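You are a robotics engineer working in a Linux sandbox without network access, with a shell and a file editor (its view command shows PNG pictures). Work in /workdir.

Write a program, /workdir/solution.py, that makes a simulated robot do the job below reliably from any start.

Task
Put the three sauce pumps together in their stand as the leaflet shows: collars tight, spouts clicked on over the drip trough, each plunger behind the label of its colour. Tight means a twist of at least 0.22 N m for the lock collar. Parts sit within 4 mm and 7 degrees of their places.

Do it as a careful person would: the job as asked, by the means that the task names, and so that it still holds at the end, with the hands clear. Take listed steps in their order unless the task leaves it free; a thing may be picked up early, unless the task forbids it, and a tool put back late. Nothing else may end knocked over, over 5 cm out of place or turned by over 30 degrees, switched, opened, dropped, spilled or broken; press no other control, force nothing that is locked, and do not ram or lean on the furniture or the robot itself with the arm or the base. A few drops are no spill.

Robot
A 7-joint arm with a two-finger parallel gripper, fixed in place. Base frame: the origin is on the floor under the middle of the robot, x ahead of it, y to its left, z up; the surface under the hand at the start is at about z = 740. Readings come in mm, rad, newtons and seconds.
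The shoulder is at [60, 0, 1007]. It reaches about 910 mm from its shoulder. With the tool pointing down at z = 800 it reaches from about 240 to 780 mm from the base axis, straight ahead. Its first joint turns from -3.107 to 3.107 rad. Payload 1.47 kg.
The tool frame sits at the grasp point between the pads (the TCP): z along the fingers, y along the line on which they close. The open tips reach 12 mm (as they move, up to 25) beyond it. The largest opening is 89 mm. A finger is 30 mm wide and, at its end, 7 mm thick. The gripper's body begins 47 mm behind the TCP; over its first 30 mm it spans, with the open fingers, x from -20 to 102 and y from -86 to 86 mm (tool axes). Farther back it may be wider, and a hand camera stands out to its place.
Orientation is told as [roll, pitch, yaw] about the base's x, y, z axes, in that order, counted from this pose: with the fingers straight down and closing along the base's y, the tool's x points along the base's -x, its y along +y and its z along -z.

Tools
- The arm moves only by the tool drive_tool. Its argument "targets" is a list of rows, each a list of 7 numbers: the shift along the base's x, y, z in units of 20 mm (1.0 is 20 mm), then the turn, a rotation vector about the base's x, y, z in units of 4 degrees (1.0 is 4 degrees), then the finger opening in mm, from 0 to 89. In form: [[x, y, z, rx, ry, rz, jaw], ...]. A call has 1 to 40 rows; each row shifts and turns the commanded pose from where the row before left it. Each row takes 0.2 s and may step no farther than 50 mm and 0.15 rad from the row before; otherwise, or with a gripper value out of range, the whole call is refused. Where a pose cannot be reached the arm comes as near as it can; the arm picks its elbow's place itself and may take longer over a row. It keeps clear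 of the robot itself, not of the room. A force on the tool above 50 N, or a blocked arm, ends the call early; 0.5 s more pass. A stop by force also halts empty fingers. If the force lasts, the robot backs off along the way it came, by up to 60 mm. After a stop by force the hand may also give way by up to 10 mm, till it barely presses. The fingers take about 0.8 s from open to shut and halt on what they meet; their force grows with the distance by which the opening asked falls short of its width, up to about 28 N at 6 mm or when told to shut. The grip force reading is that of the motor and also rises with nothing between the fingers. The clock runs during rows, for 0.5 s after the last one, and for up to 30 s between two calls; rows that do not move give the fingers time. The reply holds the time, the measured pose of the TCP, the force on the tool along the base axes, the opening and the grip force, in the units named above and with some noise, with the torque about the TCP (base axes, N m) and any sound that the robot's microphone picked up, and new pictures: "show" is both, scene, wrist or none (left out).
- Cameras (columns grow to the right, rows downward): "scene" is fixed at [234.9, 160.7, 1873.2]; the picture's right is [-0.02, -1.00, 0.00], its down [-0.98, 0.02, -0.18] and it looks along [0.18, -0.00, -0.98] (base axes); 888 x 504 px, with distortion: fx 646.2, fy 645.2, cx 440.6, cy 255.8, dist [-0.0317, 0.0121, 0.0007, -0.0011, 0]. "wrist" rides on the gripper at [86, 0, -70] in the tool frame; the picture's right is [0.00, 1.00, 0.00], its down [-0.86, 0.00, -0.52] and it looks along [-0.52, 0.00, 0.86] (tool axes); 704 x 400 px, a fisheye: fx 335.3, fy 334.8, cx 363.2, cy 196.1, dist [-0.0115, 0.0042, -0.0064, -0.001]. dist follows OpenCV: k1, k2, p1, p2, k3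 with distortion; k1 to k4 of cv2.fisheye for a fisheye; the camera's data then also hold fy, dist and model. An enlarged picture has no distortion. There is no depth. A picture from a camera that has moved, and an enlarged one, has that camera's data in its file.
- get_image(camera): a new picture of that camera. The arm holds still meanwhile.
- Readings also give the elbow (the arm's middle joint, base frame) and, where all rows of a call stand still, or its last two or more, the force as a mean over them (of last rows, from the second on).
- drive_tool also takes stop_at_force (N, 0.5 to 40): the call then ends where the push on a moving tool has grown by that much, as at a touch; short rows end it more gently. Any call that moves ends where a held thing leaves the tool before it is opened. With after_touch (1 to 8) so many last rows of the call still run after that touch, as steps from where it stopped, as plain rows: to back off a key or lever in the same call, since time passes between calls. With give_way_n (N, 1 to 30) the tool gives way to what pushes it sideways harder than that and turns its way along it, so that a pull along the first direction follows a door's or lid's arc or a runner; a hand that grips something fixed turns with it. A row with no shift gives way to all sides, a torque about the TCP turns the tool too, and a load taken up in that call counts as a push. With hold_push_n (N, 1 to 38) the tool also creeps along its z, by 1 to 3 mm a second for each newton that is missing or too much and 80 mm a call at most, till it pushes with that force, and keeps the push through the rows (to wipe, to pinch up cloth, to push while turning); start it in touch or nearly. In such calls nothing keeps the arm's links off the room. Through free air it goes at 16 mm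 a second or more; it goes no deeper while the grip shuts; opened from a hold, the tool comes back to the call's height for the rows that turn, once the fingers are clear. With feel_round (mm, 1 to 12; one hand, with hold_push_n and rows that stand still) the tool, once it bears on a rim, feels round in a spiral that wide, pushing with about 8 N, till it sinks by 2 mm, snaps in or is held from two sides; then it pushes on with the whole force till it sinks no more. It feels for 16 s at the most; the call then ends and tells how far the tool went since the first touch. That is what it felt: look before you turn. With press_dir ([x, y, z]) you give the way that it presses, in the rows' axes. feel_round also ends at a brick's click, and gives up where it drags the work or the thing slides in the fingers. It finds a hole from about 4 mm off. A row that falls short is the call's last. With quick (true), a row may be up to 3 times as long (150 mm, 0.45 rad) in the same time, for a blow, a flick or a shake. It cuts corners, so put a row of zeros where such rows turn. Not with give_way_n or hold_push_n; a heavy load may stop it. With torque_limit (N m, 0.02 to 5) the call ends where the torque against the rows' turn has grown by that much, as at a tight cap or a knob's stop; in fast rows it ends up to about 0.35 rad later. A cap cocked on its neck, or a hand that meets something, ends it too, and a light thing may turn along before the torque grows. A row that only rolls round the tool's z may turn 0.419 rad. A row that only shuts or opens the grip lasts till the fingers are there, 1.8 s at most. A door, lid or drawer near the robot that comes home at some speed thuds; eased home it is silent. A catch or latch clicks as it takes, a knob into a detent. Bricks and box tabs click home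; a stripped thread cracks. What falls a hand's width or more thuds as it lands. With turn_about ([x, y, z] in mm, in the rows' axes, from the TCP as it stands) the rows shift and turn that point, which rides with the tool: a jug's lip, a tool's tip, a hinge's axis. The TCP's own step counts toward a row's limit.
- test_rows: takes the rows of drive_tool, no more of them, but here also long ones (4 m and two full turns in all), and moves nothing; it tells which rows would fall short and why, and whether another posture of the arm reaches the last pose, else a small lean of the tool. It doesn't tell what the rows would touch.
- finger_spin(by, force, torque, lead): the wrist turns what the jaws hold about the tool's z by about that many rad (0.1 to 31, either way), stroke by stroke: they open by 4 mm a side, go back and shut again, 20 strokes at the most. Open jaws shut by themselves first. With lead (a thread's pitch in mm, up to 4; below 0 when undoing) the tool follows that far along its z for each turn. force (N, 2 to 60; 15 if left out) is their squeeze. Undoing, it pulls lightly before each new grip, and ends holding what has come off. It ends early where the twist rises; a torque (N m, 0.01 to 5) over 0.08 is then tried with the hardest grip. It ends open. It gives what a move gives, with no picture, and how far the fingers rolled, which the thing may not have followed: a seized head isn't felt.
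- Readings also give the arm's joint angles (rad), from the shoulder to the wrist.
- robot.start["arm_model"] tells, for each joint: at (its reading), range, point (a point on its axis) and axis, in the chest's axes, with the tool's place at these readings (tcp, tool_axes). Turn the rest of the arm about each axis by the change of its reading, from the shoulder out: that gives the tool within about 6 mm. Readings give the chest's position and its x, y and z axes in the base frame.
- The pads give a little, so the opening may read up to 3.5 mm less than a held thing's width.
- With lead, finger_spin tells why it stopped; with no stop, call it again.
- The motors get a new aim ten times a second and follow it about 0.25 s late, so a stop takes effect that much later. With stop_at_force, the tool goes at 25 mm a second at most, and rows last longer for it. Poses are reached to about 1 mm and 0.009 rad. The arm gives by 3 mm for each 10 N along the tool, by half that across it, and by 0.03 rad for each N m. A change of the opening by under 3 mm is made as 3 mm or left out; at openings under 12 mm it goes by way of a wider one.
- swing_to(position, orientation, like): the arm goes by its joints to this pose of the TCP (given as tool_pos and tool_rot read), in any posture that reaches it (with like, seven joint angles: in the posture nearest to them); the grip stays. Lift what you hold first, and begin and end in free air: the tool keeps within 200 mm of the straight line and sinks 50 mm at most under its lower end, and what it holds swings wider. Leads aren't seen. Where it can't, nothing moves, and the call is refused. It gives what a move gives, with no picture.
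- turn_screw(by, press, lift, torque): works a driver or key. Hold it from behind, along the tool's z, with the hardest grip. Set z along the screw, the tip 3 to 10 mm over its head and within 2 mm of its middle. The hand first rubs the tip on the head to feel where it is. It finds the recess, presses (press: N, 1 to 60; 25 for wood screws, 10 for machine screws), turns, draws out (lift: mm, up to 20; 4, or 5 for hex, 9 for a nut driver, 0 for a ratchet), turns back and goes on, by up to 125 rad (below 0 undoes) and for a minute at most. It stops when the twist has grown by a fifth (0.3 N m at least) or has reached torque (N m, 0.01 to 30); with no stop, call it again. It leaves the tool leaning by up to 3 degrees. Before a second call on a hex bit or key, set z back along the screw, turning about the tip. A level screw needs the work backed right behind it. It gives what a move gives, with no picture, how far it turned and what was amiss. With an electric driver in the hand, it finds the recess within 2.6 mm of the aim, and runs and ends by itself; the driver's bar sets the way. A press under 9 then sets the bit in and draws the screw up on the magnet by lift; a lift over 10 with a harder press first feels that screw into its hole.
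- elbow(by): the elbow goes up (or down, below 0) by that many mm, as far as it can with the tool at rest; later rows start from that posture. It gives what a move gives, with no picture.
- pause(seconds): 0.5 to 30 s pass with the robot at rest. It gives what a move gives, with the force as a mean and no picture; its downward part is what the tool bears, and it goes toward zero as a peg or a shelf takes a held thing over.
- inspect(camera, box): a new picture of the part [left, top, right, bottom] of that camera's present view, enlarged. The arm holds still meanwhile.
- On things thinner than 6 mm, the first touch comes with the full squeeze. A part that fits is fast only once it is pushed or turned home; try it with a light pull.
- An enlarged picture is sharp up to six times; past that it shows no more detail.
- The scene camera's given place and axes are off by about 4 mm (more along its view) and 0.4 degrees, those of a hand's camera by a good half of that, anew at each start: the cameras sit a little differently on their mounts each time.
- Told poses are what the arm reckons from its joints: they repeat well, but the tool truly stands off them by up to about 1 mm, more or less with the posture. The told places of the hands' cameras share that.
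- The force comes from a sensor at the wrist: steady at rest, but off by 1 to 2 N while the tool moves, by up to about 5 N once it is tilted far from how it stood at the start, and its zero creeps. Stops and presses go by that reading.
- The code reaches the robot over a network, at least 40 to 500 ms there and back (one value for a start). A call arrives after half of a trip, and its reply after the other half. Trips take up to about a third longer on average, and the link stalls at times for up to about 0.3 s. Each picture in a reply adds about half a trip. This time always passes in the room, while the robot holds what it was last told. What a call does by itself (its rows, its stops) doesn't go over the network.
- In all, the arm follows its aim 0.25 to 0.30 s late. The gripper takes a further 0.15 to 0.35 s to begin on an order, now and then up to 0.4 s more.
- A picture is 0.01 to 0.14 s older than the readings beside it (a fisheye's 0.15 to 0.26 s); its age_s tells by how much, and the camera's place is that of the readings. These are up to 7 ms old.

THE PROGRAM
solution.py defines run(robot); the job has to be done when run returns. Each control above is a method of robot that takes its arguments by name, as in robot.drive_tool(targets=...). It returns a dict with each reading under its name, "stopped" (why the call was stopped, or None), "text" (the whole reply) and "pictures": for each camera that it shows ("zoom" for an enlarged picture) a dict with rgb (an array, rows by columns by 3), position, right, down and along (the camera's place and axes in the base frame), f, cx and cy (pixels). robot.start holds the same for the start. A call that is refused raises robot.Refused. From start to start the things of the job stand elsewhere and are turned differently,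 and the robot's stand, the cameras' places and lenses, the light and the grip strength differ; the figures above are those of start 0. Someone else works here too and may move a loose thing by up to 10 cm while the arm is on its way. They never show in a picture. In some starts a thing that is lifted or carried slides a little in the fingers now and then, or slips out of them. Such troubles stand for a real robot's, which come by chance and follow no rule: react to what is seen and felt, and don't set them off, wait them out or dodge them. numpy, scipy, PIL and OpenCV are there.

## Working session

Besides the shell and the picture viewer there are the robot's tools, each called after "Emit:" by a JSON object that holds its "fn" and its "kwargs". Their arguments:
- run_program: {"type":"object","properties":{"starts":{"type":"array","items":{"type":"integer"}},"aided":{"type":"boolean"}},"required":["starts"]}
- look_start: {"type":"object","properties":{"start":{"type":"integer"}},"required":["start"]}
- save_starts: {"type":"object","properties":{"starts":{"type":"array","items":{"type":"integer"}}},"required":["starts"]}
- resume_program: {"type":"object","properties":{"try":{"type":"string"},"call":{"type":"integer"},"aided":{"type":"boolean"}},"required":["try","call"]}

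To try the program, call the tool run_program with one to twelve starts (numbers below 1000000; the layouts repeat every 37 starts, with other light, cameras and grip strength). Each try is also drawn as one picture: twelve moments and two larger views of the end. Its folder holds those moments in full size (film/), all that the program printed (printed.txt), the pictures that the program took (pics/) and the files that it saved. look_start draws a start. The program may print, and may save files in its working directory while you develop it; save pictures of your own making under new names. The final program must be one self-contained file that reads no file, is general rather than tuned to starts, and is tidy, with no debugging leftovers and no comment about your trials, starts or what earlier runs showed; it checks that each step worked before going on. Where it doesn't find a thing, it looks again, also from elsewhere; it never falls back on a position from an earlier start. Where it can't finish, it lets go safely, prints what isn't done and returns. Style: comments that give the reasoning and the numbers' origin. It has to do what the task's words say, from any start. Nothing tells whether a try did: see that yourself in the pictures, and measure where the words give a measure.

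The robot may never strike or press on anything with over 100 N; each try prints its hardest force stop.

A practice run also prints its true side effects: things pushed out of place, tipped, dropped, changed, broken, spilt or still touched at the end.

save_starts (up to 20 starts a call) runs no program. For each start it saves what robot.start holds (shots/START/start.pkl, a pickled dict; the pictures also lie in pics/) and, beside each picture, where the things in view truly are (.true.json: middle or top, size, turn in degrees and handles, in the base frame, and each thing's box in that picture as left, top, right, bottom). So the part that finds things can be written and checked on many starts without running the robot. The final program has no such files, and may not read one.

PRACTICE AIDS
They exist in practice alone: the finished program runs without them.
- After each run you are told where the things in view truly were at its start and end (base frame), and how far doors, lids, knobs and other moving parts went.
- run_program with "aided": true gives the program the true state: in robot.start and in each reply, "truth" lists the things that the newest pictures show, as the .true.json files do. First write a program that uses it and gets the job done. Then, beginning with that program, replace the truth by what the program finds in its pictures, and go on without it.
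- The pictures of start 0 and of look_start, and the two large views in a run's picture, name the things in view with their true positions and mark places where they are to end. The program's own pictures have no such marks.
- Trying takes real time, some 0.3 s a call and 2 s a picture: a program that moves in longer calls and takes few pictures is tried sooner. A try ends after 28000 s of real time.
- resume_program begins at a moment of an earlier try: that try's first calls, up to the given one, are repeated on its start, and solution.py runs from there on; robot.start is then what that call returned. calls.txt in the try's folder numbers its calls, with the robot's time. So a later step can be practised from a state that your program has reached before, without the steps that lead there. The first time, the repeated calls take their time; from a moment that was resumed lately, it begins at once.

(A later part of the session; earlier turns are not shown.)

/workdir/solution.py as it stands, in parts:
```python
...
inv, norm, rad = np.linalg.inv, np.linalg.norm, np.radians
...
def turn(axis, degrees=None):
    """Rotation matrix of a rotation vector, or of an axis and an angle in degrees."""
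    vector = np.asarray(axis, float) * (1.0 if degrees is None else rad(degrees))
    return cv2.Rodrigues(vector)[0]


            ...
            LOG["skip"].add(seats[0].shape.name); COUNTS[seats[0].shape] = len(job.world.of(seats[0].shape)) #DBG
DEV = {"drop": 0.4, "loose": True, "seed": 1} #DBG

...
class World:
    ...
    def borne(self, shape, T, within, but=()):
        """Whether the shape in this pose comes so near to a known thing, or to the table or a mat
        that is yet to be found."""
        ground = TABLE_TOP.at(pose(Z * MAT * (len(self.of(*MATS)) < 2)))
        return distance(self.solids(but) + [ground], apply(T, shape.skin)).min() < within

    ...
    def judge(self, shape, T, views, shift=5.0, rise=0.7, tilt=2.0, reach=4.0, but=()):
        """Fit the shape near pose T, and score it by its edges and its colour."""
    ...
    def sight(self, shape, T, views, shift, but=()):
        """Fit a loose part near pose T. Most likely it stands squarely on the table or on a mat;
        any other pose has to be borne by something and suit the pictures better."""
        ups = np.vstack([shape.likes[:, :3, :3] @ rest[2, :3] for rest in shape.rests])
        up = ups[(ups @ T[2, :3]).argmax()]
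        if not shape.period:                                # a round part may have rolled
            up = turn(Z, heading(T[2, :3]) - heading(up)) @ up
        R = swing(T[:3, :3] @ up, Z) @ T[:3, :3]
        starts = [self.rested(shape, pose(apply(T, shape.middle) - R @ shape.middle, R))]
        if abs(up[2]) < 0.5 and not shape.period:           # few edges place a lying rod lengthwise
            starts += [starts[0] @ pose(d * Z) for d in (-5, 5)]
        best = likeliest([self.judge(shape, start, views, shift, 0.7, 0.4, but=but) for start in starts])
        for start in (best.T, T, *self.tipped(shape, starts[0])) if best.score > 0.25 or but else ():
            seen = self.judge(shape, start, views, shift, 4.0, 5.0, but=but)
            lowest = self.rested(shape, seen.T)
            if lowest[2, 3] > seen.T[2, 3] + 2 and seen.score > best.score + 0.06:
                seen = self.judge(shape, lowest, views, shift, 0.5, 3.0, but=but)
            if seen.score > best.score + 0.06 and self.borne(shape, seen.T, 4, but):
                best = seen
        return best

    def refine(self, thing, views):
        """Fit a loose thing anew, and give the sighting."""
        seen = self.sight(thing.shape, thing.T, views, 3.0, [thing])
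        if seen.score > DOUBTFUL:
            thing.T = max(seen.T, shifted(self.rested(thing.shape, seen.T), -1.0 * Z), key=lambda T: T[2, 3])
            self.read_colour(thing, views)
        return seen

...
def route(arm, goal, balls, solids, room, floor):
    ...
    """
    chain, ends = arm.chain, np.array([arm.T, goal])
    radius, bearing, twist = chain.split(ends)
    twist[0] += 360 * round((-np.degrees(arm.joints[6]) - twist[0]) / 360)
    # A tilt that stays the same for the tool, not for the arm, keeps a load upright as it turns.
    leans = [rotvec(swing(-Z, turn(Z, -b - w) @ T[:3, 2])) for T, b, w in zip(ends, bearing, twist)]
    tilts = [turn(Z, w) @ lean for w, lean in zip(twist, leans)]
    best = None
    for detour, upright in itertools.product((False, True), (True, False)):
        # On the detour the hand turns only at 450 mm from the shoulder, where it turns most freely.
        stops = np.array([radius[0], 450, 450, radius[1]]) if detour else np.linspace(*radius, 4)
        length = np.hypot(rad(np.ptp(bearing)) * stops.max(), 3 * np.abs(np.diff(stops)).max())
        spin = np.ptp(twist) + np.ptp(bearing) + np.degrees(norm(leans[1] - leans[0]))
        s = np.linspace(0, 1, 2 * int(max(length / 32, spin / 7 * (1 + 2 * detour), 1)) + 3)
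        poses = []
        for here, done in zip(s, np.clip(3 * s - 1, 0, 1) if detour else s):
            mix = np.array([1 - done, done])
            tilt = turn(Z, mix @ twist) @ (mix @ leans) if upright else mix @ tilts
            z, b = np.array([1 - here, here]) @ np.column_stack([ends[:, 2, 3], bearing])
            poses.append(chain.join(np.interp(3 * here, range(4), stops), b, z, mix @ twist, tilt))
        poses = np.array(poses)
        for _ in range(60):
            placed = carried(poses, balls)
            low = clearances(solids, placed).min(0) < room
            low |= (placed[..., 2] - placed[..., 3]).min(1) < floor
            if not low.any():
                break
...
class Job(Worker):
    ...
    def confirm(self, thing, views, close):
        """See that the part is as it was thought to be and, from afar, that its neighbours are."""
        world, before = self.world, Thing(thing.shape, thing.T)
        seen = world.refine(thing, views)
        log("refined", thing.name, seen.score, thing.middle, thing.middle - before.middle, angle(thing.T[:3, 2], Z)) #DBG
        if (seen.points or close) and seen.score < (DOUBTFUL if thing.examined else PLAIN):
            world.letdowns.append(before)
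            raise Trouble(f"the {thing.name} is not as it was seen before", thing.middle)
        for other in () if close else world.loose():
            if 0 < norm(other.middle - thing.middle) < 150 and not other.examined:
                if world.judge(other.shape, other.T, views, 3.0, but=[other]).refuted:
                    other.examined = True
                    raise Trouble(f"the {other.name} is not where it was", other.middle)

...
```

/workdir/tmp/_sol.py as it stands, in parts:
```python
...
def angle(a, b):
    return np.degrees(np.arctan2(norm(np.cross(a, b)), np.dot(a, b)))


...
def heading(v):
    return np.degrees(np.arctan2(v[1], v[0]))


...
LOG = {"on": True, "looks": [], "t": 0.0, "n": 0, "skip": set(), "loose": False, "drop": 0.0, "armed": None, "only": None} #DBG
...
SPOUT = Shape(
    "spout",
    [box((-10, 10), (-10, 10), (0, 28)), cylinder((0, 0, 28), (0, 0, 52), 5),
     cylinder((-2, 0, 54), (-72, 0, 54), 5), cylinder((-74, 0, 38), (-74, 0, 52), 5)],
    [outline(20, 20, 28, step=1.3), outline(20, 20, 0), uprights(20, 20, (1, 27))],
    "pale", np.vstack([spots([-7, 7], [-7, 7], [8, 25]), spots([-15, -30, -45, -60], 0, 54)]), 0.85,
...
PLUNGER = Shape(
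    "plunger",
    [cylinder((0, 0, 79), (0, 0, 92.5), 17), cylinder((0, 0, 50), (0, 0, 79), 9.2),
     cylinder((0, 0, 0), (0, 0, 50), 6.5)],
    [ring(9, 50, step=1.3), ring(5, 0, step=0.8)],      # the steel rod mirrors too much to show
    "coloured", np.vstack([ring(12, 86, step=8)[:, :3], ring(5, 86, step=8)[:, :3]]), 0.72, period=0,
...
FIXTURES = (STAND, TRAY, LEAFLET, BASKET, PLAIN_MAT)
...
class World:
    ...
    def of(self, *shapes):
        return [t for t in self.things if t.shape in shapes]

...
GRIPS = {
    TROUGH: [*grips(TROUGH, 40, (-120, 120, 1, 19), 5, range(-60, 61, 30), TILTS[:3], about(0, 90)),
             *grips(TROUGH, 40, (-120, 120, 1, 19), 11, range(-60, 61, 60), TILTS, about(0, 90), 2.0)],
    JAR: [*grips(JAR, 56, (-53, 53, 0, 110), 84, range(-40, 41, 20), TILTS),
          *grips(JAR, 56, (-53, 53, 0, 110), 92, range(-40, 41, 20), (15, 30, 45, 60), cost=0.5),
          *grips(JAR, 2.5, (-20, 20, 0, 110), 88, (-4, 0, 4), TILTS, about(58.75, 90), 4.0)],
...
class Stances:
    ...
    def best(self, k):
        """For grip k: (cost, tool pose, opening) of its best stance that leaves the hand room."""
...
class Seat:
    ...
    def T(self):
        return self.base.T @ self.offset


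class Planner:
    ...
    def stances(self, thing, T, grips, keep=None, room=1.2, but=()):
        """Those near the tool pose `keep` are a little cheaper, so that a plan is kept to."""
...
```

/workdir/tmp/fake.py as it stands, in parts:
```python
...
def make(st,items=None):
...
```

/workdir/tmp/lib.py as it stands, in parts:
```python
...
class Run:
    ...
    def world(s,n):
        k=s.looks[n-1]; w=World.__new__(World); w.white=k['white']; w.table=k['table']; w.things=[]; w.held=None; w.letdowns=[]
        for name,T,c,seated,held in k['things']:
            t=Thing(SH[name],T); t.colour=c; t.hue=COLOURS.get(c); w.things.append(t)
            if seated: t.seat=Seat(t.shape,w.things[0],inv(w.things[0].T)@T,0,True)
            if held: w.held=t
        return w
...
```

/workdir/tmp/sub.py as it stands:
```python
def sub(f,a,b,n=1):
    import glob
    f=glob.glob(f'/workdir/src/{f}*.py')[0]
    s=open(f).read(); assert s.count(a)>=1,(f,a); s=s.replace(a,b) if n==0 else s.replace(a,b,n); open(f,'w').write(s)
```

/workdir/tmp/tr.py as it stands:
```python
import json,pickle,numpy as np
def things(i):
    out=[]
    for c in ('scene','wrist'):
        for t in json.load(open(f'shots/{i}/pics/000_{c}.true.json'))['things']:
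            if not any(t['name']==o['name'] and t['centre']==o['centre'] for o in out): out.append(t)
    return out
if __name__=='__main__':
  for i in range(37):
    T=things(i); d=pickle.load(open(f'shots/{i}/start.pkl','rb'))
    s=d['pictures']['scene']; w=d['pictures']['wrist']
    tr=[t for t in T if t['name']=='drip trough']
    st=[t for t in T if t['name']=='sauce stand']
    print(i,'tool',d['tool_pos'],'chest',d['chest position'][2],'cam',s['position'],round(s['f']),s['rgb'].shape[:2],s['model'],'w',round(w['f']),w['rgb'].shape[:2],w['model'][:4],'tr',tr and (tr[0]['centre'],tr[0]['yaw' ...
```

```bash
cd /workdir && grep -E "plan (spout|drip|lid)|faults|UNREACH" tmp/o1 tmp/o2 | cut -c1-190 | sed -n 8,28p; grep -E "plan (spout|lid)" runs/014_start90/log.txt | cut -c1-170; cat > tmp/e1.py <<'E'
from fake import *
S.LOG['on']=False
j=make(85); W=j.world; P=j.planner
for t in W.things: print(t.name,t.middle,round(heading(t.T[:3,0])),round(angle(t.T[:3,2],Z)))
W.things=[t for t in W.things if t.shape in FIXTURES or t.shape in (SPOUT,PLUNGER)]
for t in W.of(SPOUT):
    st=P.stances(t,t.T,GRIPS[SPOUT]); print(t.middle,[round(float(st.best(k)[0]),1) for k in range(len(st.grips))])
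E
python3 tmp/e1.py | tail -14
```

```text
tmp/o1:[0 p0] plan drip trough [574.1, 102.6, 757.5] final [246.1, 325.1, 748.4] 0.22 cost 4.35 w 40 54.0 lean 0 0 twist 34 81
tmp/o1:[0 p0]   route faults 4 23
tmp/o1:[0 p0]    UNREACH [573.9, 102.4, 917.9] [0.1, -0.2, 0.0, 2.0, 0.0, 1.3, -3.0]
tmp/o1:[147 p0] plan lid [-48.3, 621.6, 766.4] final [391.3, 362.3, 850.7] 0.0 cost 4.02 w 60 74.0 lean 1 0 twist -55 4
tmp/o1:[182 p0] plan lid [14.0, 559.9, 762.3] final [321.2, 418.6, 850.7] 0.0 cost 4.17 w 60 74.0 lean 0 0 twist -50 -7
tmp/o1:[214 p0] plan lid [74.2, 452.2, 761.7] final [251.0, 475.0, 850.7] 0.0 cost 5.13 w 60 74.0 lean 0 0 twist 132 -17
tmp/o1:[660 p0] plan spout [503.9, 145.8, 777.5] final [226.0, 443.8, 866.2] 0.0 cost 5.72 w 20 27.0 lean 15 15 twist 24 -19
tmp/o1:[692 p0] plan spout [417.7, 231.8, 777.3] REST [54.5, 512.8, 749.1] 0.31 cost 1.41 w 10 24.0 lean 0 0 twist 12 0
tmp/o1:[726 p0] plan spout [54.8, 478.5, 778.8] final [366.3, 331.1, 866.2] 0.0 cost 2.25 w 20 34.0 lean 0 0 twist 0 4
tmp/o1:[757 p0] plan spout [462.5, 187.9, 777.5] REST [54.5, 512.8, 749.1] 0.31 cost 1.44 w 10 24.0 lean 0 0 twist 21 0
tmp/o1:[791 p0] plan spout [54.8, 478.5, 778.8] final [296.1, 387.5, 866.2] 0.0 cost 2.25 w 20 34.0 lean 0 0 twist 0 -8
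tmp/o2:[0 p0] plan drip trough [647.7, 104.8, 757.8] final [315.5, 333.3, 748.5] 0.09 cost 4.11 w 40 54.0 lean 0 0 twist 35 87
tmp/o2:[139 p0] plan lid [148.3, 497.8, 762.6] final [462.1, 365.0, 850.9] 0.0 cost 4.09 w 60 74.0 lean 0 0 twist -35 7
tmp/o2:[139 p0]   route faults 4 16
tmp/o2:[141 p0]    UNREACH [148.2, 497.6, 916.3] [1.1, -0.0, 0.0, 2.4, -1.8, 0.2, 2.0]
tmp/o2:[173 p0] plan lid [85.9, 560.0, 762.3] final [394.1, 423.9, 850.9] 0.0 cost 4.13 w 60 74.0 lean 0 0 twist -43 -3
tmp/o2:[205 p0] plan lid [24.0, 622.1, 762.2] final [326.0, 482.9, 850.9] 0.0 cost 4.17 w 60 74.0 lean 0 0 twist -49 -12
tmp/o2:[696 p0] plan spout [576.2, 145.4, 777.3] final [299.9, 452.6, 866.4] 0.0 cost 3.11 w 20 34.0 lean 15 15 twist 26 -13
tmp/o2:[727 p0] plan spout [489.7, 232.1, 777.5] final [367.9, 393.7, 866.4] 0.0 cost 3.36 w 20 34.0 lean 15 15 twist 16 -3
tmp/o2:[759 p0] plan spout [533.1, 188.7, 777.1] final [435.9, 334.8, 866.4] 0.0 cost 3.48 w 20 34.0 lean 15 15 twist 20 8
tmp/o2:[0 p0] plan drip trough [609.1, 69.2, 757.6] final [279.4, 297.3, 748.6] 0.08 cost 4.75 w 40 54.0 lean 15 15 twist 37 79
red plunger [480.72 294.68 794.39] 0 0
barrel [562.55 289.14 812.65] 0 0
barrel [518.84 332.94 812.52] 0 0
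barrel [703.77 258.21 804.35] 0 0
collar [396.01 122.84 755.79] 0 0
collar [351.83 165.82 755.62] 0 0
collar [439.84  78.91 755.76] 0 0
spout [503.94 145.8  777.45] 43 0
spout [417.67 231.82 777.3 ] 45 0
spout [462.55 187.91 777.48] 46 0
brown plunger [557.45 194.88 760.72] 162 82
[503.94 145.8  777.45] [5.5, 4.0, inf, inf, inf, inf, inf, inf, inf, inf, inf, inf, inf, inf, inf, inf, inf, inf, inf, inf, inf, inf, inf, inf, inf, inf, inf, inf, inf, inf, inf, 5.5, 3.9, 3.6, 2.5, 2.8, inf, inf, inf, inf, inf, 5.6, 4.0, 3.8, 3.2, 3.5, inf, inf, inf, inf, inf, 6.0, 5.0, 4.2, inf, inf, inf, inf, inf, inf, inf, 7.0, 7.2, 5.5, inf, inf, inf, inf, inf, inf]
[417.67 231.82 777.3 ] [inf, inf, inf, inf, inf, inf, inf, inf, inf, inf, inf, inf, inf, inf, inf, inf, inf, inf, inf, inf, inf, inf, inf, inf, inf, inf, inf, inf, inf, inf, inf, inf, inf, inf, inf, inf, 3.9, inf, 7.1, inf, inf, inf, inf, inf, inf, inf, 3.7, inf, 8.7, inf, inf, inf, inf, inf, 2.9, 4.7, 3.6, inf, inf, inf, inf, inf, inf, inf, 2.1, inf, 3.6, inf, inf, inf]
[462.55 187.91 777.48] [3.8, inf, 4.0, inf, inf, inf, inf, inf, inf, inf, 5.3, inf, inf, inf, inf, inf, inf, inf, inf, inf, inf, inf, inf, inf, inf, inf, inf, inf, inf, inf, inf, inf, inf, inf, inf, inf, inf, inf, inf, inf, inf, inf, inf, inf, inf, inf, inf, inf, inf, inf, inf, inf, inf, inf, inf, inf, inf, inf, inf, inf, inf, inf, inf, inf, inf, inf, inf, inf, inf, inf]
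```

```bash
cd /workdir && python3 - <<'E'
import sys; sys.path.insert(0,'tmp')
from sub import sub
sub('55_','''    for detour, upright in itertools.product((False, True), (True, False)):
        # On the detour the hand turns only at 450 mm from the shoulder, where it turns most freely.
''','''    for detour, manner in [*itertools.product((False, True), ("tool", "arm")), (True, "straight")]:
        # On the detour the hand turns only at 450 mm from the shoulder, where it turns most freely;
        # as a last resort it is set straight for that.
''')
sub('55_','''            tilt = turn(Z, mix @ twist) @ (mix @ leans) if upright else mix @ tilts
''','''            tilt = {"tool": turn(Z, mix @ twist) @ (mix @ leans), "arm": mix @ tilts,
                    "straight": np.clip([1 - 3 * here, 3 * here - 2], 0, 1) @ tilts}[manner]
''')
sub('55_','''        spin = np.ptp(twist) + np.ptp(bearing) + np.degrees(norm(leans[1] - leans[0]))
''','''        lean = norm(leans, axis=1).max() if manner == "straight" else norm(leans[1] - leans[0])
        spin = np.ptp(twist) + np.ptp(bearing) + np.degrees(lean)
''')
sub('40_','''            if seen.score > best.score + 0.06 and self.borne(shape, seen.T, 4, but):
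''','''            margin = 0.06 + np.clip((seen.T - lowest)[2, 3] / 50, 0, 0.12)
            if seen.score > best.score + margin and self.borne(shape, seen.T, 4, but):
''')
sub('70_','''                if world.judge(other.shape, other.T, views, 3.0, but=[other]).refuted:
''','''                if world.refine(other, views).refuted:
''')
sub('15_','DEV = {"drop": 0.4, "loose": True, "seed": 1}','DEV = {"drop": 0.4, "loose": True, "seed": 2, "tilt": True}')
E
cat src/*.py > solution.py; (python3 tmp/d2.py 014_start85 013_start37 > tmp/o1 2>&1 & python3 tmp/fake.py 90 > tmp/o2 2>&1; wait; cut -c1-200 tmp/o1; cat tmp/o2 | grep -E "====|REST|TROUBLE|STUCK|DONE|cpu|UNREACH|faults|Error" | cut -c1-170 | uniq | head -50); grep -E "plan jar" tmp/o2 | cut -c1-170
```

```text
014_start85 35s 3 [('brown plunger', 0)] {} [] [('mat', [69, 612]), ('leaf', [484, 610]), ('bask', [876, 126])] [1.17, 0.99, 0.51, 0.95, 1.18, 1.1, 0.83, 1.08, 1.15, 0.78, 0.99, 0.71]
013_start37 55s 7 [] {} ['spout [-0. -2.  5.] 1'] [('mat', [472, 437]), ('leaf', [776, 103]), ('bask', [704, -485])] [1.12, 1.01, 0.95, 1.07, 1.17, 0.94, 0.78, 1.02, 1.1, 0.83, 0.96, 0.7]
===== 90
[139 p0]   route faults 4 16
[141 p0]    UNREACH [148.2, 497.6, 916.3] [1.1, -0.0, 0.0, 2.4, -1.8, 0.2, 2.0]
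[310 p0] plan barrel [778.0, 332.3, 753.5] REST [140.6, 462.0, 758.9] 87.35 cost 3.45 w 24 38.0 lean 17 18 twist 30 51
DONE
cpu 47 robot 895 unreach 1
[36 p0] plan jar [266.2, 605.0, 802.3] final [462.1, 365.0, 748.4] 0.0 cost 0.99 w 56 70.0 lean 0 0 twist -9 7
[71 p0] plan jar [191.2, 667.5, 802.4] final [394.1, 423.9, 748.4] 0.0 cost 1.51 w 56 70.0 lean 15 15 twist -34 -3
[105 p0] plan jar [205.7, 806.7, 799.6] final [326.0, 482.9, 748.4] 0.0 cost 11.6 w 56 70.0 lean 55 60 twist -27 -12
```

Emit:
{"fn": "run_program", "kwargs": {"starts": [111,115,122,127,130,133,136,138,142,144,145,123], "aided": true}}

```text
start 111: the program ran to its end; ended at 6061 s after 2111 calls; force stops 0; side effects: none; picture: runs/016_start111/film.png
truly, at the start (base frame, mm): sauce stand middle [495.0, 140.0, 759.0], turned -86.0 degrees; sauce jar middle [618.0, 544.0, 803.0], turned 1.0 degrees; sauce jar middle [549.0, 440.0, 803.0], turned -89.0 degrees; sauce jar middle [551.0, 352.0, 803.0], turned -89.0 degrees; pump lid middle [399.0, 437.0, 761.0], turned -89.0 degrees; pump lid middle [397.0, 525.0, 761.0], turned -89.0 degrees; pump barrel middle [602.0, -83.0, 812.0], turned -90.0 degrees; red plunger middle [548.0, -83.0, 794.0], turned -90.0 degrees; pump barrel middle [602.0, -145.0, 812.0], turned -90.0 degrees; yellow plunger middle [548.0, -145.0, 794.0], turned -90.0 degrees; pump lid middle [401.0, 349.0, 761.0], turned -89.0 degrees; pump barrel middle [641.0, -280.0, 804.0], turned -95.0 degrees; brown plunger middle [548.0, -207.0, 794.0], turned -90.0 degrees; drip trough middle [480.0, -282.0, 758.0], turned 0.0 degrees; lock collar middle [367.0, -83.0, 756.0], turned -90.0 degrees; pump spout middle [459.0, -83.0, 776.0], turned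 -90.0 degrees
truly, at the end (base frame, mm): sauce stand middle [495.0, 140.0, 759.0], turned -86.0 degrees; sauce jar middle [523.0, 233.0, 803.0], turned -86.0 degrees; sauce jar middle [530.0, 142.0, 803.0], turned -86.0 degrees; sauce jar middle [536.0, 53.0, 803.0], turned -86.0 degrees; pump lid middle [530.0, 141.0, 864.0], turned -86.0 degrees; pump lid middle [522.0, 233.0, 864.0], turned -86.0 degrees; pump barrel middle [549.0, 142.0, 830.0], turned -55.0 degrees; red plunger middle [540.0, 236.0, 891.0], turned -65.0 degrees; pump barrel middle [555.0, 56.0, 830.0], turned 160.0 degrees; yellow plunger middle [549.0, 142.0, 891.0], turned -56.0 degrees; pump lid middle [536.0, 54.0, 864.0], turned -86.0 degrees; pump barrel middle [540.0, 236.0, 830.0], turned -45.0 degrees; brown plunger middle [555.0, 56.0, 891.0], turned -55.0 degrees; drip trough middle [410.0, 134.0, 758.0], turned 94.0 degrees; lock collar middle [554.0, 55.0, 884.0], turned -102.0 degrees; pump spout middle [448.0, 228.0, 895.0], turned -86.0 degrees
e drip trough slipped out of the fingers.
Trying again: the spout is not as it was seen before.
Trying again: the fingers did not close on the drip trough.
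Trying again: the fingers did not close on the spout.
Trying again: the fingers stopped 28 mm short of the collar.
Trying again: the fingers did not close on the spout.
Trying again: the fingers did not close on the drip trough.
Trying again: the fingers did not close on the drip trough.
Trying again: the fingers did not close on the drip trough.
Trying again: the fingers did not close on the drip trough.
Trying again: the fingers did not close on the drip trough.
Trying again: the spout is not where it was.
Trying again: the barrel slipped out of the fingers.
Trying again: the fingers did not close on the spout.
Trying again: the spout slipped out of the fingers.
Trying again: the spout is not as it was seen before.
Trying again: the spout cannot be put there as it is held.
Trying again: the spout cannot be put there as it is held.
Trying again: the spout cannot be put there as it is held.
Trying again: the spout is not as it was seen before.
Trying again: the spout cannot be put there as it is held.
Trying again: the spout cannot be put there as it is held.
Trying again: the spout cannot be put there as it is held.
Trying again: a move ended early (stopped in row 12: the force on the tool changed by as much as was asked; the commanded pose now lies on the row's line, as far along as the tool got).
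Trying again: the arm does not reach there.
Trying again: the arm does not reach there.
Trying again: a move ended early (stopped in row 11: the force on the tool changed by as much as was asked; the commanded pose now lies on the row's line, as far along as the tool got).
Trying again: a move ended early (stopped in row 11: the force on the tool changed by as much as was asked; the commanded pose now lies on the row's line, as far along as the tool got).
Trying again: a move ended early (stopped in row 11: the force on the tool changed by as much as was asked; the commanded pose now lies on the row's line, as far along as the tool got).
Trying again: the arm does not reach there.
Trying again: a move ended early (stopped in row 12: the force on the tool changed by as much as was asked; the commanded pose now lies on the row's line, as far along as the tool got).
Trying again: the spout cannot be put there as it is held.
Trying again: the spout is not as it was seen before.
The three pumps are put together.

start 115: the program ran to its end; ended at 1788 s after 606 calls; force stops 0; side effects: none; picture: runs/016_start115/film.png
truly, at the start (base frame, mm): sauce stand middle [452.0, 402.0, 759.0], turned -134.0 degrees; sauce jar middle [192.0, 744.0, 803.0], turned 104.0 degrees; sauce jar middle [262.0, 665.0, 803.0], turned -45.0 degrees; sauce jar middle [375.0, 605.0, 803.0], turned 117.0 degrees; pump lid middle [155.0, 559.0, 761.0], turned -45.0 degrees; pump lid middle [93.0, 621.0, 761.0], turned -45.0 degrees; pump barrel middle [661.0, 332.0, 812.0], turned -45.0 degrees; red plunger middle [623.0, 294.0, 794.0], turned -45.0 degrees; pump barrel middle [829.0, 135.0, 804.0], turned -58.0 degrees; yellow plunger middle [667.0, 250.0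, 794.0], turned -45.0 degrees; pump lid middle [218.0, 496.0, 761.0], turned -45.0 degrees; pump barrel middle [778.0, 272.0, 804.0], turned -44.0 degrees; brown plunger middle [711.0, 206.0, 794.0], turned -45.0 degrees; drip trough middle [716.0, 105.0, 758.0], turned 45.0 degrees; lock collar middle [495.0, 166.0, 756.0], turned -45.0 degrees; pump spout middle [560.0, 231.0, 776.0], turned -45.0 degrees
truly, at the end (base frame, mm): sauce stand middle [452.0, 402.0, 759.0], turned -134.0 degrees; sauce jar middle [192.0, 744.0, 803.0], turned 104.0 degrees; sauce jar middle [261.0, 665.0, 803.0], turned -45.0 degrees; sauce jar middle [332.0, 603.0, 803.0], turned -45.0 degrees; pump lid middle [155.0, 559.0, 761.0], turned -45.0 degrees; pump lid middle [93.0, 621.0, 761.0], turned -45.0 degrees; pump barrel middle [661.0, 332.0, 812.0], turned -45.0 degrees; red plunger middle [623.0, 294.0, 794.0], turned -45.0 degrees; pump barrel middle [829.0, 135.0, 804.0], turned -58.0 degrees; yellow plunger middle [667.0, 250.0, 794.0], turned -45.0 degrees; pump lid middle [218.0, 496.0, 761.0], turned -45.0 degrees; pump barrel middle [778.0, 272.0, 804.0], turned -44.0 degrees; brown plunger middle [711.0, 206.0, 794.0], turned -45.0 degrees; drip trough middle [330.0, 477.0, 750.0], turned 46.0 degrees; lock collar middle [495.0, 166.0, 756.0], turned -45.0 degrees; pump spout middle [560.0, 231.0, 776.0], turned -45.0 degrees
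Trying again: the drip trough cannot be put there as it is held.
Trying again: the drip trough is not as it was seen before.
Trying again: the drip trough needs another plan.
Trying again: the collar is not as it was seen before.
Trying again: the fingers did not close on the collar.
Trying again: the jar is not as it was seen before.
Trying again: the fingers did not close on the collar.
Trying again: the collar is not as it was seen before.
Trying again: a move ended early (stopped in row 4: the force on the tool changed by as much as was asked; the commanded pose now lies on the row's line, as far along as the tool got).
Trying again: a move ended early (stopped in row 16: the force on the tool changed by as much as was asked; the commanded pose now lies on the row's line, as far along as the tool got).
Trying again: a move ended early (stopped in row 22: the force on the tool changed by as much as was asked; the commanded pose now lies on the row's line, as far along as the tool got).
Trying again: the fingers did not close on the drip trough.
Trying again: the drip trough slipped out of the fingers.
Trying again: the jar does not go home.
The three pumps are put together.

start 122: the program ran to its end; ended at 1717 s after 737 calls; force stops 0; side effects: none; picture: runs/016_start122/film.png
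truly, at the start (base frame, mm): sauce stand middle [300.0, 389.0, 759.0], turned -39.0 degrees; sauce jar middle [105.0, 802.0, 802.0], turned 160.0 degrees; sauce jar middle [120.0, 665.0, 803.0], turned -45.0 degrees; sauce jar middle [182.0, 602.0, 803.0], turned -45.0 degrees; pump lid middle [14.0, 559.0, 761.0], turned -45.0 degrees; pump lid middle [-48.0, 621.0, 761.0], turned -45.0 degrees; pump barrel middle [520.0, 332.0, 812.0], turned -45.0 degrees; red plunger middle [481.0, 294.0, 794.0], turned -45.0 degrees; pump barrel middle [563.0, 288.0, 812.0], turned -45.0 degrees; yellow plunger middle [525.0, 250.0, 794.0], turned -45.0 degrees; pump lid middle [76.0, 450.0, 761.0], turned 130.0 degrees; pump barrel middle [704.0, 257.0, 804.0], turned -33.0 degrees; brown plunger middle [559.0, 192.0, 760.0], turned 100.0 degrees; drip trough middle [574.0, 105.0, 758.0], turned 45.0 degrees; lock collar middle [353.0, 166.0, 756.0], turned -45.0 degrees; pump spout middle [419.0, 231.0, 776.0], turned -45.0 degrees
truly, at the end (base frame, mm): sauce stand middle [300.0, 389.0, 759.0], turned -39.0 degrees; sauce jar middle [5.0, 873.0, 769.0], turned 115.0 degrees; sauce jar middle [322.0, 418.0, 803.0], turned -39.0 degrees; sauce jar middle [392.0, 359.0, 803.0], turned -39.0 degrees; pump lid middle [322.0, 418.0, 864.0], turned -40.0 degrees; pump lid middle [391.0, 359.0, 864.0], turned -39.0 degrees; pump barrel middle [402.0, 374.0, 830.0], turned -24.0 degrees; red plunger middle [481.0, 294.0, 794.0], turned -45.0 degrees; pump barrel middle [333.0, 433.0, 830.0], turned -20.0 degrees; yellow plunger middle [333.0, 433.0, 891.0], turned -25.0 degrees; pump lid middle [76.0, 450.0, 761.0], turned 130.0 degrees; pump barrel middle [704.0, 257.0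, 804.0], turned -33.0 degrees; brown plunger middle [402.0, 374.0, 891.0], turned -68.0 degrees; drip trough middle [247.0, 324.0, 758.0], turned 141.0 degrees; lock collar middle [402.0, 373.0, 884.0], turned 6.0 degrees; pump spout middle [418.0, 231.0, 776.0], turned -45.0 degrees
Trying again: the jar slipped out of the fingers.
Trying again: the jar slipped out of the fingers.
Trying again: there is no way to take hold of the jar.
Trying again: the fingers did not close on the jar.
Trying again: there is no way to take hold of the jar.
Trying again: the fingers did not close on the jar.
Trying again: there is no way to take hold of the jar.
Trying again: the fingers did not close on the jar.
Trying again: there is no way to take hold of the jar.
Trying again: the fingers did not close on the jar.
Trying again: the collar slipped out of the fingers.
Trying again: a move ended early (stopped in row 5: the force on the tool changed by as much as was asked; the commanded pose now lies on the row's line, as far along as the tool got).
Trying again: the spout cannot be put there as it is held.
The three pumps are put together.

start 127: the program ran to its end; ended at 1689 s after 838 calls; force stops 0; side effects: none; picture: runs/016_start127/film.png
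truly, at the start (base frame, mm): sauce stand middle [370.0, 395.0, 759.0], turned -41.0 degrees; sauce jar middle [206.0, 801.0, 800.0], turned -37.0 degrees; sauce jar middle [191.0, 665.0, 803.0], turned -45.0 degrees; sauce jar middle [266.0, 603.0, 803.0], turned -27.0 degrees; pump lid middle [85.0, 559.0, 761.0], turned -45.0 degrees; pump lid middle [22.0, 621.0, 761.0], turned -45.0 degrees; pump barrel middle [590.0, 332.0, 812.0], turned -45.0 degrees; red plunger middle [552.0, 294.0, 794.0], turned -45.0 degrees; pump barrel middle [781.0, 255.0, 804.0], turned 165.0 degrees; yellow plunger middle [596.0, 250.0, 794.0], turned -45.0 degrees; pump lid middle [147.0, 496.0, 761.0], turned -45.0 degrees; pump barrel middle [777.0, 331.0, 754.0], turned -41.0 degrees; brown plunger middle [640.0, 206.0, 794.0], turned -45.0 degrees; drip trough middle [645.0, 105.0, 758.0], turned 45.0 degrees; lock collar middle [424.0, 166.0, 756.0], turned -45.0 degrees; pump spout middle [489.0, 231.0, 776.0], turned -45.0 degrees
truly, at the end (base frame, mm): sauce stand middle [370.0, 395.0, 759.0], turned -41.0 degrees; sauce jar middle [110.0, 522.0, 803.0], turned -45.0 degrees; sauce jar middle [395.0, 422.0, 803.0], turned -41.0 degrees; sauce jar middle [464.0, 364.0, 803.0], turned -41.0 degrees; pump lid middle [396.0, 422.0, 864.0], turned -41.0 degrees; pump lid middle [22.0, 621.0, 761.0], turned -45.0 degrees; pump barrel middle [590.0, 332.0, 812.0], turned -45.0 degrees; red plunger middle [552.0, 294.0, 794.0], turned -45.0 degrees; pump barrel middle [781.0, 255.0, 804.0], turned 165.0 degrees; yellow plunger middle [596.0, 250.0, 794.0], turned -45.0 degrees; pump lid middle [464.0, 364.0, 864.0], turned -41.0 degrees; pump barrel middle [777.0,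 331.0, 754.0], turned -41.0 degrees; brown plunger middle [640.0, 206.0, 794.0], turned -45.0 degrees; drip trough middle [315.0, 333.0, 758.0], turned 139.0 degrees; lock collar middle [407.0, 436.0, 884.0], turned -95.0 degrees; pump spout middle [489.0, 231.0, 776.0], turned -45.0 degrees
s not reach there.
Trying again: the arm does not reach there.
Trying again: the arm does not reach there.
Trying again: the arm does not reach there.
Trying again: the arm does not reach there.
Trying again: the arm does not reach there.
Trying again: the arm does not reach there.
Trying again: the arm does not reach there.
Trying again: the arm does not reach there.
Trying again: the arm does not reach there.
Trying again: the arm does not reach there.
Trying again: the arm does not reach there.
Trying again: the arm does not reach there.
Trying again: the arm does not reach there.
Trying again: the arm does not reach there.
Trying again: the arm does not reach there.
Trying again: the collar slipped out of the fingers.
Trying again: the arm does not reach there.
Trying again: the arm does not reach there.
Trying again: the arm does not reach there.
Trying again: the arm does not reach there.
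Trying again: the arm does not reach there.
Trying again: the arm does not reach there.
Trying again: the arm does not reach there.
Trying again: the arm does not reach there.
Trying again: the arm does not reach there.
Trying again: the spout slipped out of the fingers.
Trying again: the arm does not reach there.
Trying again: the fingers stopped 51 mm short of the jar.
Trying again: the arm does not reach there.
Trying again: the arm does not reach there.
Trying again: the arm does not reach there.
Trying again: the spout is not as it was seen before.
Trying again: the arm does not reach there.
Trying again: the arm does not reach there.
Trying again: the arm does not reach there.
Trying again: the arm does not reach there.
Trying again: the spout is not as it was seen before.
Trying again: the arm does not reach there.
Trying again: the arm does not reach there.
Trying again: the arm does not reach there.
Trying again: the arm does not reach there.
Trying again: the arm does not reach there.
Trying again: the spout is not as it was seen before.
Trying again: the arm does not reach there.
Trying again: the arm does not reach there.
Trying again: the arm does not reach there.
Trying again: the arm does not reach there.
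Trying again: the arm does not reach there.
Trying again: the spout is not as it was seen before.
Trying again: the arm does not reach there.
Trying again: the arm does not reach there.
Trying again: the arm does not reach there.
Trying again: the arm does not reach there.
Trying again: the arm does not reach there.
The three pumps are put together.

start 130: the program ran to its end; ended at 3443 s after 1699 calls; force stops 0; side effects: none; picture: runs/016_start130/film.png
truly, at the start (base frame, mm): sauce stand middle [341.0, 356.0, 759.0], turned -46.0 degrees; sauce jar middle [96.0, 693.0, 803.0], turned 130.0 degrees; sauce jar middle [152.0, 613.0, 803.0], turned -44.0 degrees; sauce jar middle [215.0, 552.0, 803.0], turned -44.0 degrees; pump lid middle [47.0, 506.0, 761.0], turned -44.0 degrees; pump lid middle [-16.0, 567.0, 761.0], turned -44.0 degrees; pump barrel middle [677.0, 310.0, 754.0], turned -30.0 degrees; red plunger middle [517.0, 258.0, 794.0], turned -45.0 degrees; pump barrel middle [599.0, 253.0, 812.0], turned -45.0 degrees; yellow plunger middle [561.0, 214.0, 794.0], turned -45.0 degrees; pump lid middle [111.0, 444.0, 761.0], turned -44.0 degrees; pump barrel middle [803.0, 307.0, 754.0], turned -46.0 degrees; brown plunger middle [605.0, 171.0, 794.0], turned -45.0 degrees; drip trough middle [610.0, 69.0, 758.0], turned 45.0 degrees; lock collar middle [389.0, 130.0, 756.0], turned -45.0 degrees; pump spout middle [454.0, 195.0, 776.0], turned -45.0 degrees
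truly, at the end (base frame, mm): sauce stand middle [341.0, 356.0, 759.0], turned -46.0 degrees; sauce jar middle [305.0, 444.0, 803.0], turned 134.0 degrees; sauce jar middle [177.0, 573.0, 803.0], turned 1.0 degrees; sauce jar middle [428.0, 315.0, 803.0], turned -46.0 degrees; pump lid middle [429.0, 315.0, 864.0], turned -46.0 degrees; pump lid middle [59.0, 483.0, 761.0], turned 1.0 degrees; pump barrel middle [642.0, 209.0, 812.0], turned 56.0 degrees; red plunger middle [-28.0, 567.0, 760.0], turned 109.0 degrees; pump barrel middle [555.0, 296.0, 812.0], turned -46.0 degrees; yellow plunger middle [470.0, 66.0, 760.0], turned -124.0 degrees; pump lid middle [305.0, 443.0, 864.0], turned -46.0 degrees; pump barrel middle [443.0, 326.0, 830.0], turned 60.0 degrees; brown plunger middle [443.0, 327.0, 891.0], turned -17.0 degrees; drip trough middle [280.0, 299.0, 758.0], turned 134.0 degrees; lock collar middle [389.0, 130.0, 756.0], turned -45.0 degrees; pump spout middle [555.0, 1.0, 762.0], turned -45.0 degrees
Trying again: the jar slipped out of the fingers.
Trying again: the lid slipped out of the fingers.
Trying again: the lid slipped out of the fingers.
Trying again: the barrel slipped out of the fingers.
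Trying again: the collar slipped out of the fingers.
Trying again: the drip trough needs another plan.
Trying again: there is no way to take hold of the collar.
Trying again: the collar is not as it was seen before.
Trying again: the collar needs another plan.
Trying again: there is no way to take hold of the jar.
Trying again: there is no way to take hold of the jar.
Trying again: there is no way to take hold of the collar.
Trying again: the collar needs another plan.
Trying again: there is no way to take hold of the collar.
Trying again: the spout slipped out of the fingers.
Trying again: the spout cannot be put there as it is held.
Trying again: the spout cannot be put there as it is held.
Trying again: the spout cannot be put there as it is held.
Trying again: the spout cannot be put there as it is held.
The three pumps are put together.

start 133: the program ran to its end; ended at 5733 s after 2014 calls; force stops 0; side effects: sp spout1 on the floor; picture: runs/016_start133/film.png
truly, at the start (base frame, mm): sauce stand middle [333.0, 359.0, 759.0], turned -53.0 degrees; sauce jar middle [135.0, 751.0, 801.0], turned 85.0 degrees; sauce jar middle [145.0, 609.0, 803.0], turned -44.0 degrees; sauce jar middle [208.0, 548.0, 803.0], turned -44.0 degrees; pump lid middle [41.0, 501.0, 761.0], turned -44.0 degrees; pump lid middle [-23.0, 562.0, 761.0], turned -44.0 degrees; pump barrel middle [707.0, 253.0, 804.0], turned 36.0 degrees; red plunger middle [517.0, 258.0, 794.0], turned -45.0 degrees; pump barrel middle [599.0, 253.0, 812.0], turned -45.0 degrees; yellow plunger middle [561.0, 214.0, 794.0], turned -45.0 degrees; pump lid middle [104.0, 440.0, 761.0], turned -44.0 degrees; pump barrel middle [744.0, 167.0, 804.0], turned -125.0 degrees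; brown plunger middle [605.0, 171.0, 794.0], turned -45.0 degrees; drip trough middle [610.0, 69.0, 758.0], turned 45.0 degrees; lock collar middle [389.0, 130.0, 756.0], turned -45.0 degrees; pump spout middle [454.0, 195.0, 776.0], turned -45.0 degrees
truly, at the end (base frame, mm): sauce stand middle [333.0, 359.0, 759.0], turned -53.0 degrees; sauce jar middle [361.0, 381.0, 803.0], turned -53.0 degrees; sauce jar middle [36.0, 583.0, 803.0], turned 46.0 degrees; pump lid middle [153.0, 615.0, 761.0], turned 1.0 degrees; pump lid middle [361.0, 381.0, 864.0], turned -52.0 degrees; pump barrel middle [598.0, 253.0, 812.0], turned 51.0 degrees; red plunger middle [322.0, 463.0, 891.0], turned -132.0 degrees; yellow plunger middle [437.0, 345.0, 776.0], turned -19.0 degrees; pump lid middle [307.0, 453.0, 864.0], turned -53.0 degrees; pump barrel middle [375.0, 392.0, 830.0], turned -87.0 degrees; brown plunger middle [603.0, 171.0, 794.0], turned -42.0 degrees; drip trough middle [605.0, 58.0, 768.0], turned 45.0 degrees; lock collar middle [161.0, 581.0, 771.0], turned 42.0 degrees; pump spout middle [-38.0, 521.0, 762.0], turned 1.0 degrees; lock collar middle [375.0, 392.0, 884.0], turned -68.0 degrees; lock collar middle [321.0, 464.0, 884.0], turned 170.0 degrees
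Trying again: the drip trough slipped out of the fingers.
Trying again: there is no way to take hold of the drip trough.
Trying again: there is no way to take hold of the drip trough.
Trying again: the jar slipped out of the fingers.
Trying again: the lid slipped out of the fingers.
Trying again: the lid slipped out of the fingers.
Trying again: the arm does not reach there.
Trying again: the spout is not where it was.
Trying again: the collar slipped out of the fingers.
Trying again: the collar needs another plan.
Trying again: the jar is not as it was seen before.
Trying again: a move ended early (stopped in row 10: the force on the tool changed by as much as was asked; the commanded pose now lies on the row's line, as far along as the tool got).
Trying again: there is no way to take hold of the collar.
Trying again: the spout slipped out of the fingers.
Trying again: the fingers stopped 16 mm short of the spout.
Trying again: the spout cannot be put there as it is held.
Trying again: the spout is not as it was seen before.
Trying again: the arm does not reach there.
Trying again: the yellow plunger slipped out of the fingers.
Trying again: the arm does not reach there.
Trying again: the collar is not as it was seen before.
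Trying again: the arm does not reach there.
Trying again: the fingers did not close on the collar.
Trying again: the fingers did not close on the spout.
Trying again: the fingers did not close on the spout.
Trying again: the spout needs another plan.
Trying again: the collar is not as it was seen before.
Trying again: the arm does not reach there.
Trying again: a move ended early (stopped in row 23: the arm was blocked (arm near the robot's body); the commanded pose is now the measured one).
Trying again: the arm does not reach there.
Trying again: there is no way to take hold of the brown plunger.
Trying again: the collar is not as it was seen before.
Trying again: the spout is not as it was seen before.
Trying again: the arm does not reach there.
Trying again: the fingers did not close on the collar.
Trying again: the fingers did not close on the collar.
Trying again: the spout is not as it was seen before.
Trying again: the fingers did not close on the spout.
Trying again: the collar is not as it was seen before.
Trying again: the collar is not as it was seen before.
The three pumps are put together.

start 136: the program ran to its end; ended at 3228 s after 1139 calls; force stops 0; side effects: none; picture: runs/016_start136/film.png
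truly, at the start (base frame, mm): sauce stand middle [486.0, 137.0, 759.0], turned -178.0 degrees; sauce jar middle [554.0, 534.0, 803.0], turned -86.0 degrees; sauce jar middle [591.0, 441.0, 803.0], turned 95.0 degrees; sauce jar middle [567.0, 358.0, 803.0], turned -86.0 degrees; pump lid middle [411.0, 435.0, 761.0], turned -86.0 degrees; pump lid middle [405.0, 523.0, 761.0], turned -86.0 degrees; pump barrel middle [602.0, -83.0, 812.0], turned -90.0 degrees; red plunger middle [548.0, -83.0, 794.0], turned -90.0 degrees; pump barrel middle [602.0, -145.0, 812.0], turned -90.0 degrees; yellow plunger middle [548.0, -145.0, 794.0], turned -90.0 degrees; pump lid middle [418.0, 347.0, 761.0], turned -86.0 degrees; pump barrel middle [673.0, -211.0, 804.0], turned -80.0 degrees; brown plunger middle [548.0, -207.0, 794.0], turned -90.0 degrees; drip trough middle [480.0, -282.0, 758.0], turned 0.0 degrees; lock collar middle [367.0, -83.0, 756.0], turned -90.0 degrees; pump spout middle [459.0, -83.0, 776.0], turned -90.0 degrees
truly, at the end (base frame, mm): sauce stand middle [486.0, 137.0, 759.0], turned -178.0 degrees; sauce jar middle [488.0, 100.0, 803.0], turned 2.0 degrees; sauce jar middle [578.0, 105.0, 803.0], turned -178.0 degrees; sauce jar middle [398.0, 97.0, 803.0], turned 2.0 degrees; pump lid middle [488.0, 99.0, 864.0], turned -178.0 degrees; pump lid middle [398.0, 97.0, 864.0], turned -178.0 degrees; pump barrel middle [580.0, 86.0, 830.0], turned -106.0 degrees; red plunger middle [581.0, 86.0, 891.0], turned -72.0 degrees; pump barrel middle [489.0, 80.0, 830.0], turned -57.0 degrees; yellow plunger middle [488.0, 80.0, 891.0], turned 49.0 degrees; pump lid middle [579.0, 104.0, 864.0], turned -178.0 degrees; pump barrel middle [400.0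, 80.0, 830.0], turned -48.0 degrees; brown plunger middle [400.0, 80.0, 891.0], turned -43.0 degrees; drip trough middle [477.0, 544.0, 758.0], turned -176.0 degrees; lock collar middle [489.0, 81.0, 884.0], turned -103.0 degrees; pump spout middle [459.0, -83.0, 776.0], turned -90.0 degrees
Trying again: the lid slipped out of the fingers.
Trying again: the barrel slipped out of the fingers.
Trying again: the collar slipped out of the fingers.
Trying again: the collar is not as it was seen before.
Trying again: the collar is not as it was seen before.
Trying again: the spout slipped out of the fingers.
Trying again: the spout cannot be put there as it is held.
Trying again: the spout is not as it was seen before.
Trying again: the collar is not as it was seen before.
Trying again: the collar is not as it was seen before.
Trying again: the collar is not as it was seen before.
Trying again: the collar is not as it was seen before.
Trying again: the collar is not as it was seen before.
Trying again: the collar is not as it was seen before.
Trying again: the collar cannot be put there as it is held.
Trying again: a move ended early (stopped in row 11: the force on the tool changed by as much as was asked; the commanded pose now lies on the row's line, as far along as the tool got).
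Trying again: the collar cannot be put there as it is held.
Trying again: the barrel is not as it was seen before.
Trying again: the collar is not as it was seen before.
Trying again: the spout needs another plan.
Trying again: the collar is not as it was seen before.
Trying again: the fingers stopped 13 mm short of the spout.
Trying again: the collar is not as it was seen before.
Trying again: the collar is not as it was seen before.
Trying again: the collar is not as it was seen before.
Trying again: the collar is not as it was seen before.
Trying again: the collar is not as it was seen before.
Trying again: the collar is not as it was seen before.
Trying again: the collar is not as it was seen before.
Trying again: the yellow plunger slipped out of the fingers.
The three pumps are put together.

start 138: the program ran to its end; ended at 4295 s after 1196 calls; force stops 0; side effects: none; picture: runs/016_start138/film.png
truly, at the start (base frame, mm): sauce stand middle [437.0, 390.0, 759.0], turned 139.0 degrees; sauce jar middle [164.0, 699.0, 803.0], turned -43.0 degrees; sauce jar middle [229.0, 639.0, 803.0], turned -43.0 degrees; sauce jar middle [294.0, 580.0, 803.0], turned -43.0 degrees; pump lid middle [127.0, 529.0, 761.0], turned -43.0 degrees; pump lid middle [62.0, 589.0, 761.0], turned -43.0 degrees; pump barrel middle [626.0, 296.0, 812.0], turned -45.0 degrees; red plunger middle [588.0, 258.0, 794.0], turned -45.0 degrees; pump barrel middle [808.0, 207.0, 804.0], turned -71.0 degrees; yellow plunger middle [631.0, 214.0, 794.0], turned -45.0 degrees; pump lid middle [192.0, 469.0, 761.0], turned -43.0 degrees; pump barrel middle [698.0, 254.0, 812.0], turned -142.0 degrees; brown plunger middle [675.0, 171.0, 794.0], turned -45.0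 degrees; drip trough middle [680.0, 69.0, 758.0], turned 45.0 degrees; lock collar middle [460.0, 130.0, 756.0], turned -45.0 degrees; pump spout middle [525.0, 195.0, 776.0], turned -45.0 degrees
truly, at the end (base frame, mm): sauce stand middle [437.0, 390.0, 759.0], turned 139.0 degrees; sauce jar middle [412.0, 363.0, 803.0], turned -41.0 degrees; sauce jar middle [483.0, 304.0, 803.0], turned -41.0 degrees; sauce jar middle [346.0, 424.0, 803.0], turned -41.0 degrees; pump lid middle [563.0, 17.0, 772.0], turned -150.0 degrees; pump lid middle [483.0, 304.0, 864.0], turned 139.0 degrees; pump barrel middle [458.0, 52.0, 805.0], turned 172.0 degrees; red plunger middle [588.0, 258.0, 794.0], turned -45.0 degrees; pump barrel middle [693.0, 290.0, 757.0], turned 102.0 degrees; yellow plunger middle [631.0, 214.0, 794.0], turned -45.0 degrees; pump lid middle [464.0, 63.0, 769.0], turned 8.0 degrees; pump barrel middle [626.0, 297.0, 812.0], turned -120.0 degrees; brown plunger middle [675.0, 170.0, 794.0], turned -45.0 degrees; drip trough middle [686.0, 91.0, 758.0], turned 46.0 degrees; lock collar middle [417.0, 309.0, 801.0], turned 49.0 degrees; pump spout middle [525.0, 195.0, 776.0], turned -45.0 degrees
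Trying again: the drip trough slipped out of the fingers.
Trying again: the drip trough needs another plan.
Trying again: the drip trough cannot be put there as it is held.
Trying again: the jar slipped out of the fingers.
Trying again: the jar slipped out of the fingers.
Trying again: the barrel slipped out of the fingers.
Trying again: the barrel slipped out of the fingers.
Trying again: there is no way to take hold of the barrel.
Trying again: there is no way to take hold of the barrel.
Trying again: there is no way to take hold of the barrel.
Trying again: there is no way to take hold of the barrel.
Trying again: there is no way to take hold of the barrel.
Trying again: there is no way to take hold of the barrel.
Trying again: there is no way to take hold of the barrel.
Trying again: there is no way to take hold of the barrel.
Trying again: there is no way to take hold of the barrel.
Trying again: there is no way to take hold of the barrel.
Trying again: there is no way to take hold of the barrel.
Trying again: there is no way to take hold of the barrel.
Trying again: the barrel is not as it was seen before.
Trying again: the barrel is not as it was seen before.
Trying again: the collar slipped out of the fingers.
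Trying again: the collar is not as it was seen before.
Trying again: there is no way to take hold of the collar.
Trying again: the fingers stopped 13 mm short of the barrel.
Trying again: there is no way to take hold of the collar.
Trying again: there is no way to take hold of the collar.
Trying again: the collar slipped out of the fingers.
Trying again: the barrel is not as it was seen before.
Trying again: the fingers stopped 8 mm short of the barrel.
Trying again: the fingers stopped 9 mm short of the barrel.
Trying again: the fingers stopped 8 mm short of the barrel.
Trying again: the fingers stopped 14 mm short of the barrel.
Trying again: the fingers stopped 13 mm short of the barrel.
Trying again: the barrel is not as it was seen before.
Trying again: the barrel is not as it was seen before.
Trying again: the barrel is not as it was seen before.
Trying again: the lid slipped out of the fingers.
Trying again: the lid is not as it was seen before.
Trying again: the lid is not as it was seen before.
The three pumps are put together.

start 142: the program ran to its end; ended at 1559 s after 673 calls; force stops 0; side effects: none; picture: runs/016_start142/film.png
truly, at the start (base frame, mm): sauce stand middle [445.0, 74.0, 759.0], turned -95.0 degrees; sauce jar middle [504.0, 462.0, 803.0], turned -92.0 degrees; sauce jar middle [501.0, 374.0, 803.0], turned -92.0 degrees; sauce jar middle [498.0, 286.0, 803.0], turned -92.0 degrees; pump lid middle [351.0, 379.0, 761.0], turned -92.0 degrees; pump lid middle [354.0, 467.0, 761.0], turned -92.0 degrees; pump barrel middle [577.0, -121.0, 812.0], turned 83.0 degrees; red plunger middle [498.0, -133.0, 794.0], turned -90.0 degrees; pump barrel middle [629.0, -290.0, 804.0], turned 157.0 degrees; yellow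 plunger middle [498.0, -195.0, 794.0], turned -90.0 degrees; pump lid middle [348.0, 291.0, 761.0], turned -92.0 degrees; pump barrel middle [552.0, -257.0, 812.0], turned -90.0 degrees; brown plunger middle [498.0, -257.0, 794.0], turned -90.0 degrees; drip trough middle [430.0, -332.0, 758.0], turned 0.0 degrees; lock collar middle [317.0, -133.0, 756.0], turned -90.0 degrees; pump spout middle [409.0, -133.0, 776.0], turned -90.0 degrees
truly, at the end (base frame, mm): sauce stand middle [445.0, 74.0, 759.0], turned -95.0 degrees; sauce jar middle [482.0, 71.0, 803.0], turned -95.0 degrees; sauce jar middle [475.0, -19.0, 803.0], turned -95.0 degrees; sauce jar middle [510.0, 365.0, 803.0], turned -2.0 degrees; pump lid middle [482.0, 72.0, 864.0], turned -95.0 degrees; pump lid middle [354.0, 467.0, 761.0], turned -92.0 degrees; pump barrel middle [499.0, 70.0, 830.0], turned 146.0 degrees; red plunger middle [497.0, -133.0, 794.0], turned -87.0 degrees; pump barrel middle [629.0, -290.0, 804.0], turned 157.0 degrees; yellow plunger middle [499.0, 70.0, 891.0], turned -52.0 degrees; pump lid middle [475.0, -19.0, 864.0], turned -95.0 degrees; pump barrel middle [493.0, -21.0, 830.0], turned -65.0 degrees; brown plunger middle [494.0, -21.0, 891.0], turned -66.0 degrees; drip trough middle [363.0, 82.0, 758.0], turned 85.0 degrees; lock collar middle [317.0, -134.0, 756.0], turned -90.0 degrees; pump spout middle [401.0, -13.0, 895.0], turned -95.0 degrees
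was asked; the commanded pose now lies on the row's line, as far along as the tool got).
Trying again: the jar does not go home.
Trying again: a move ended early (stopped in row 13: the force on the tool changed by as much as was asked; the commanded pose now lies on the row's line, as far along as the tool got).
Trying again: a move ended early (stopped in row 11: the force on the tool changed by as much as was asked; the commanded pose now lies on the row's line, as far along as the tool got).
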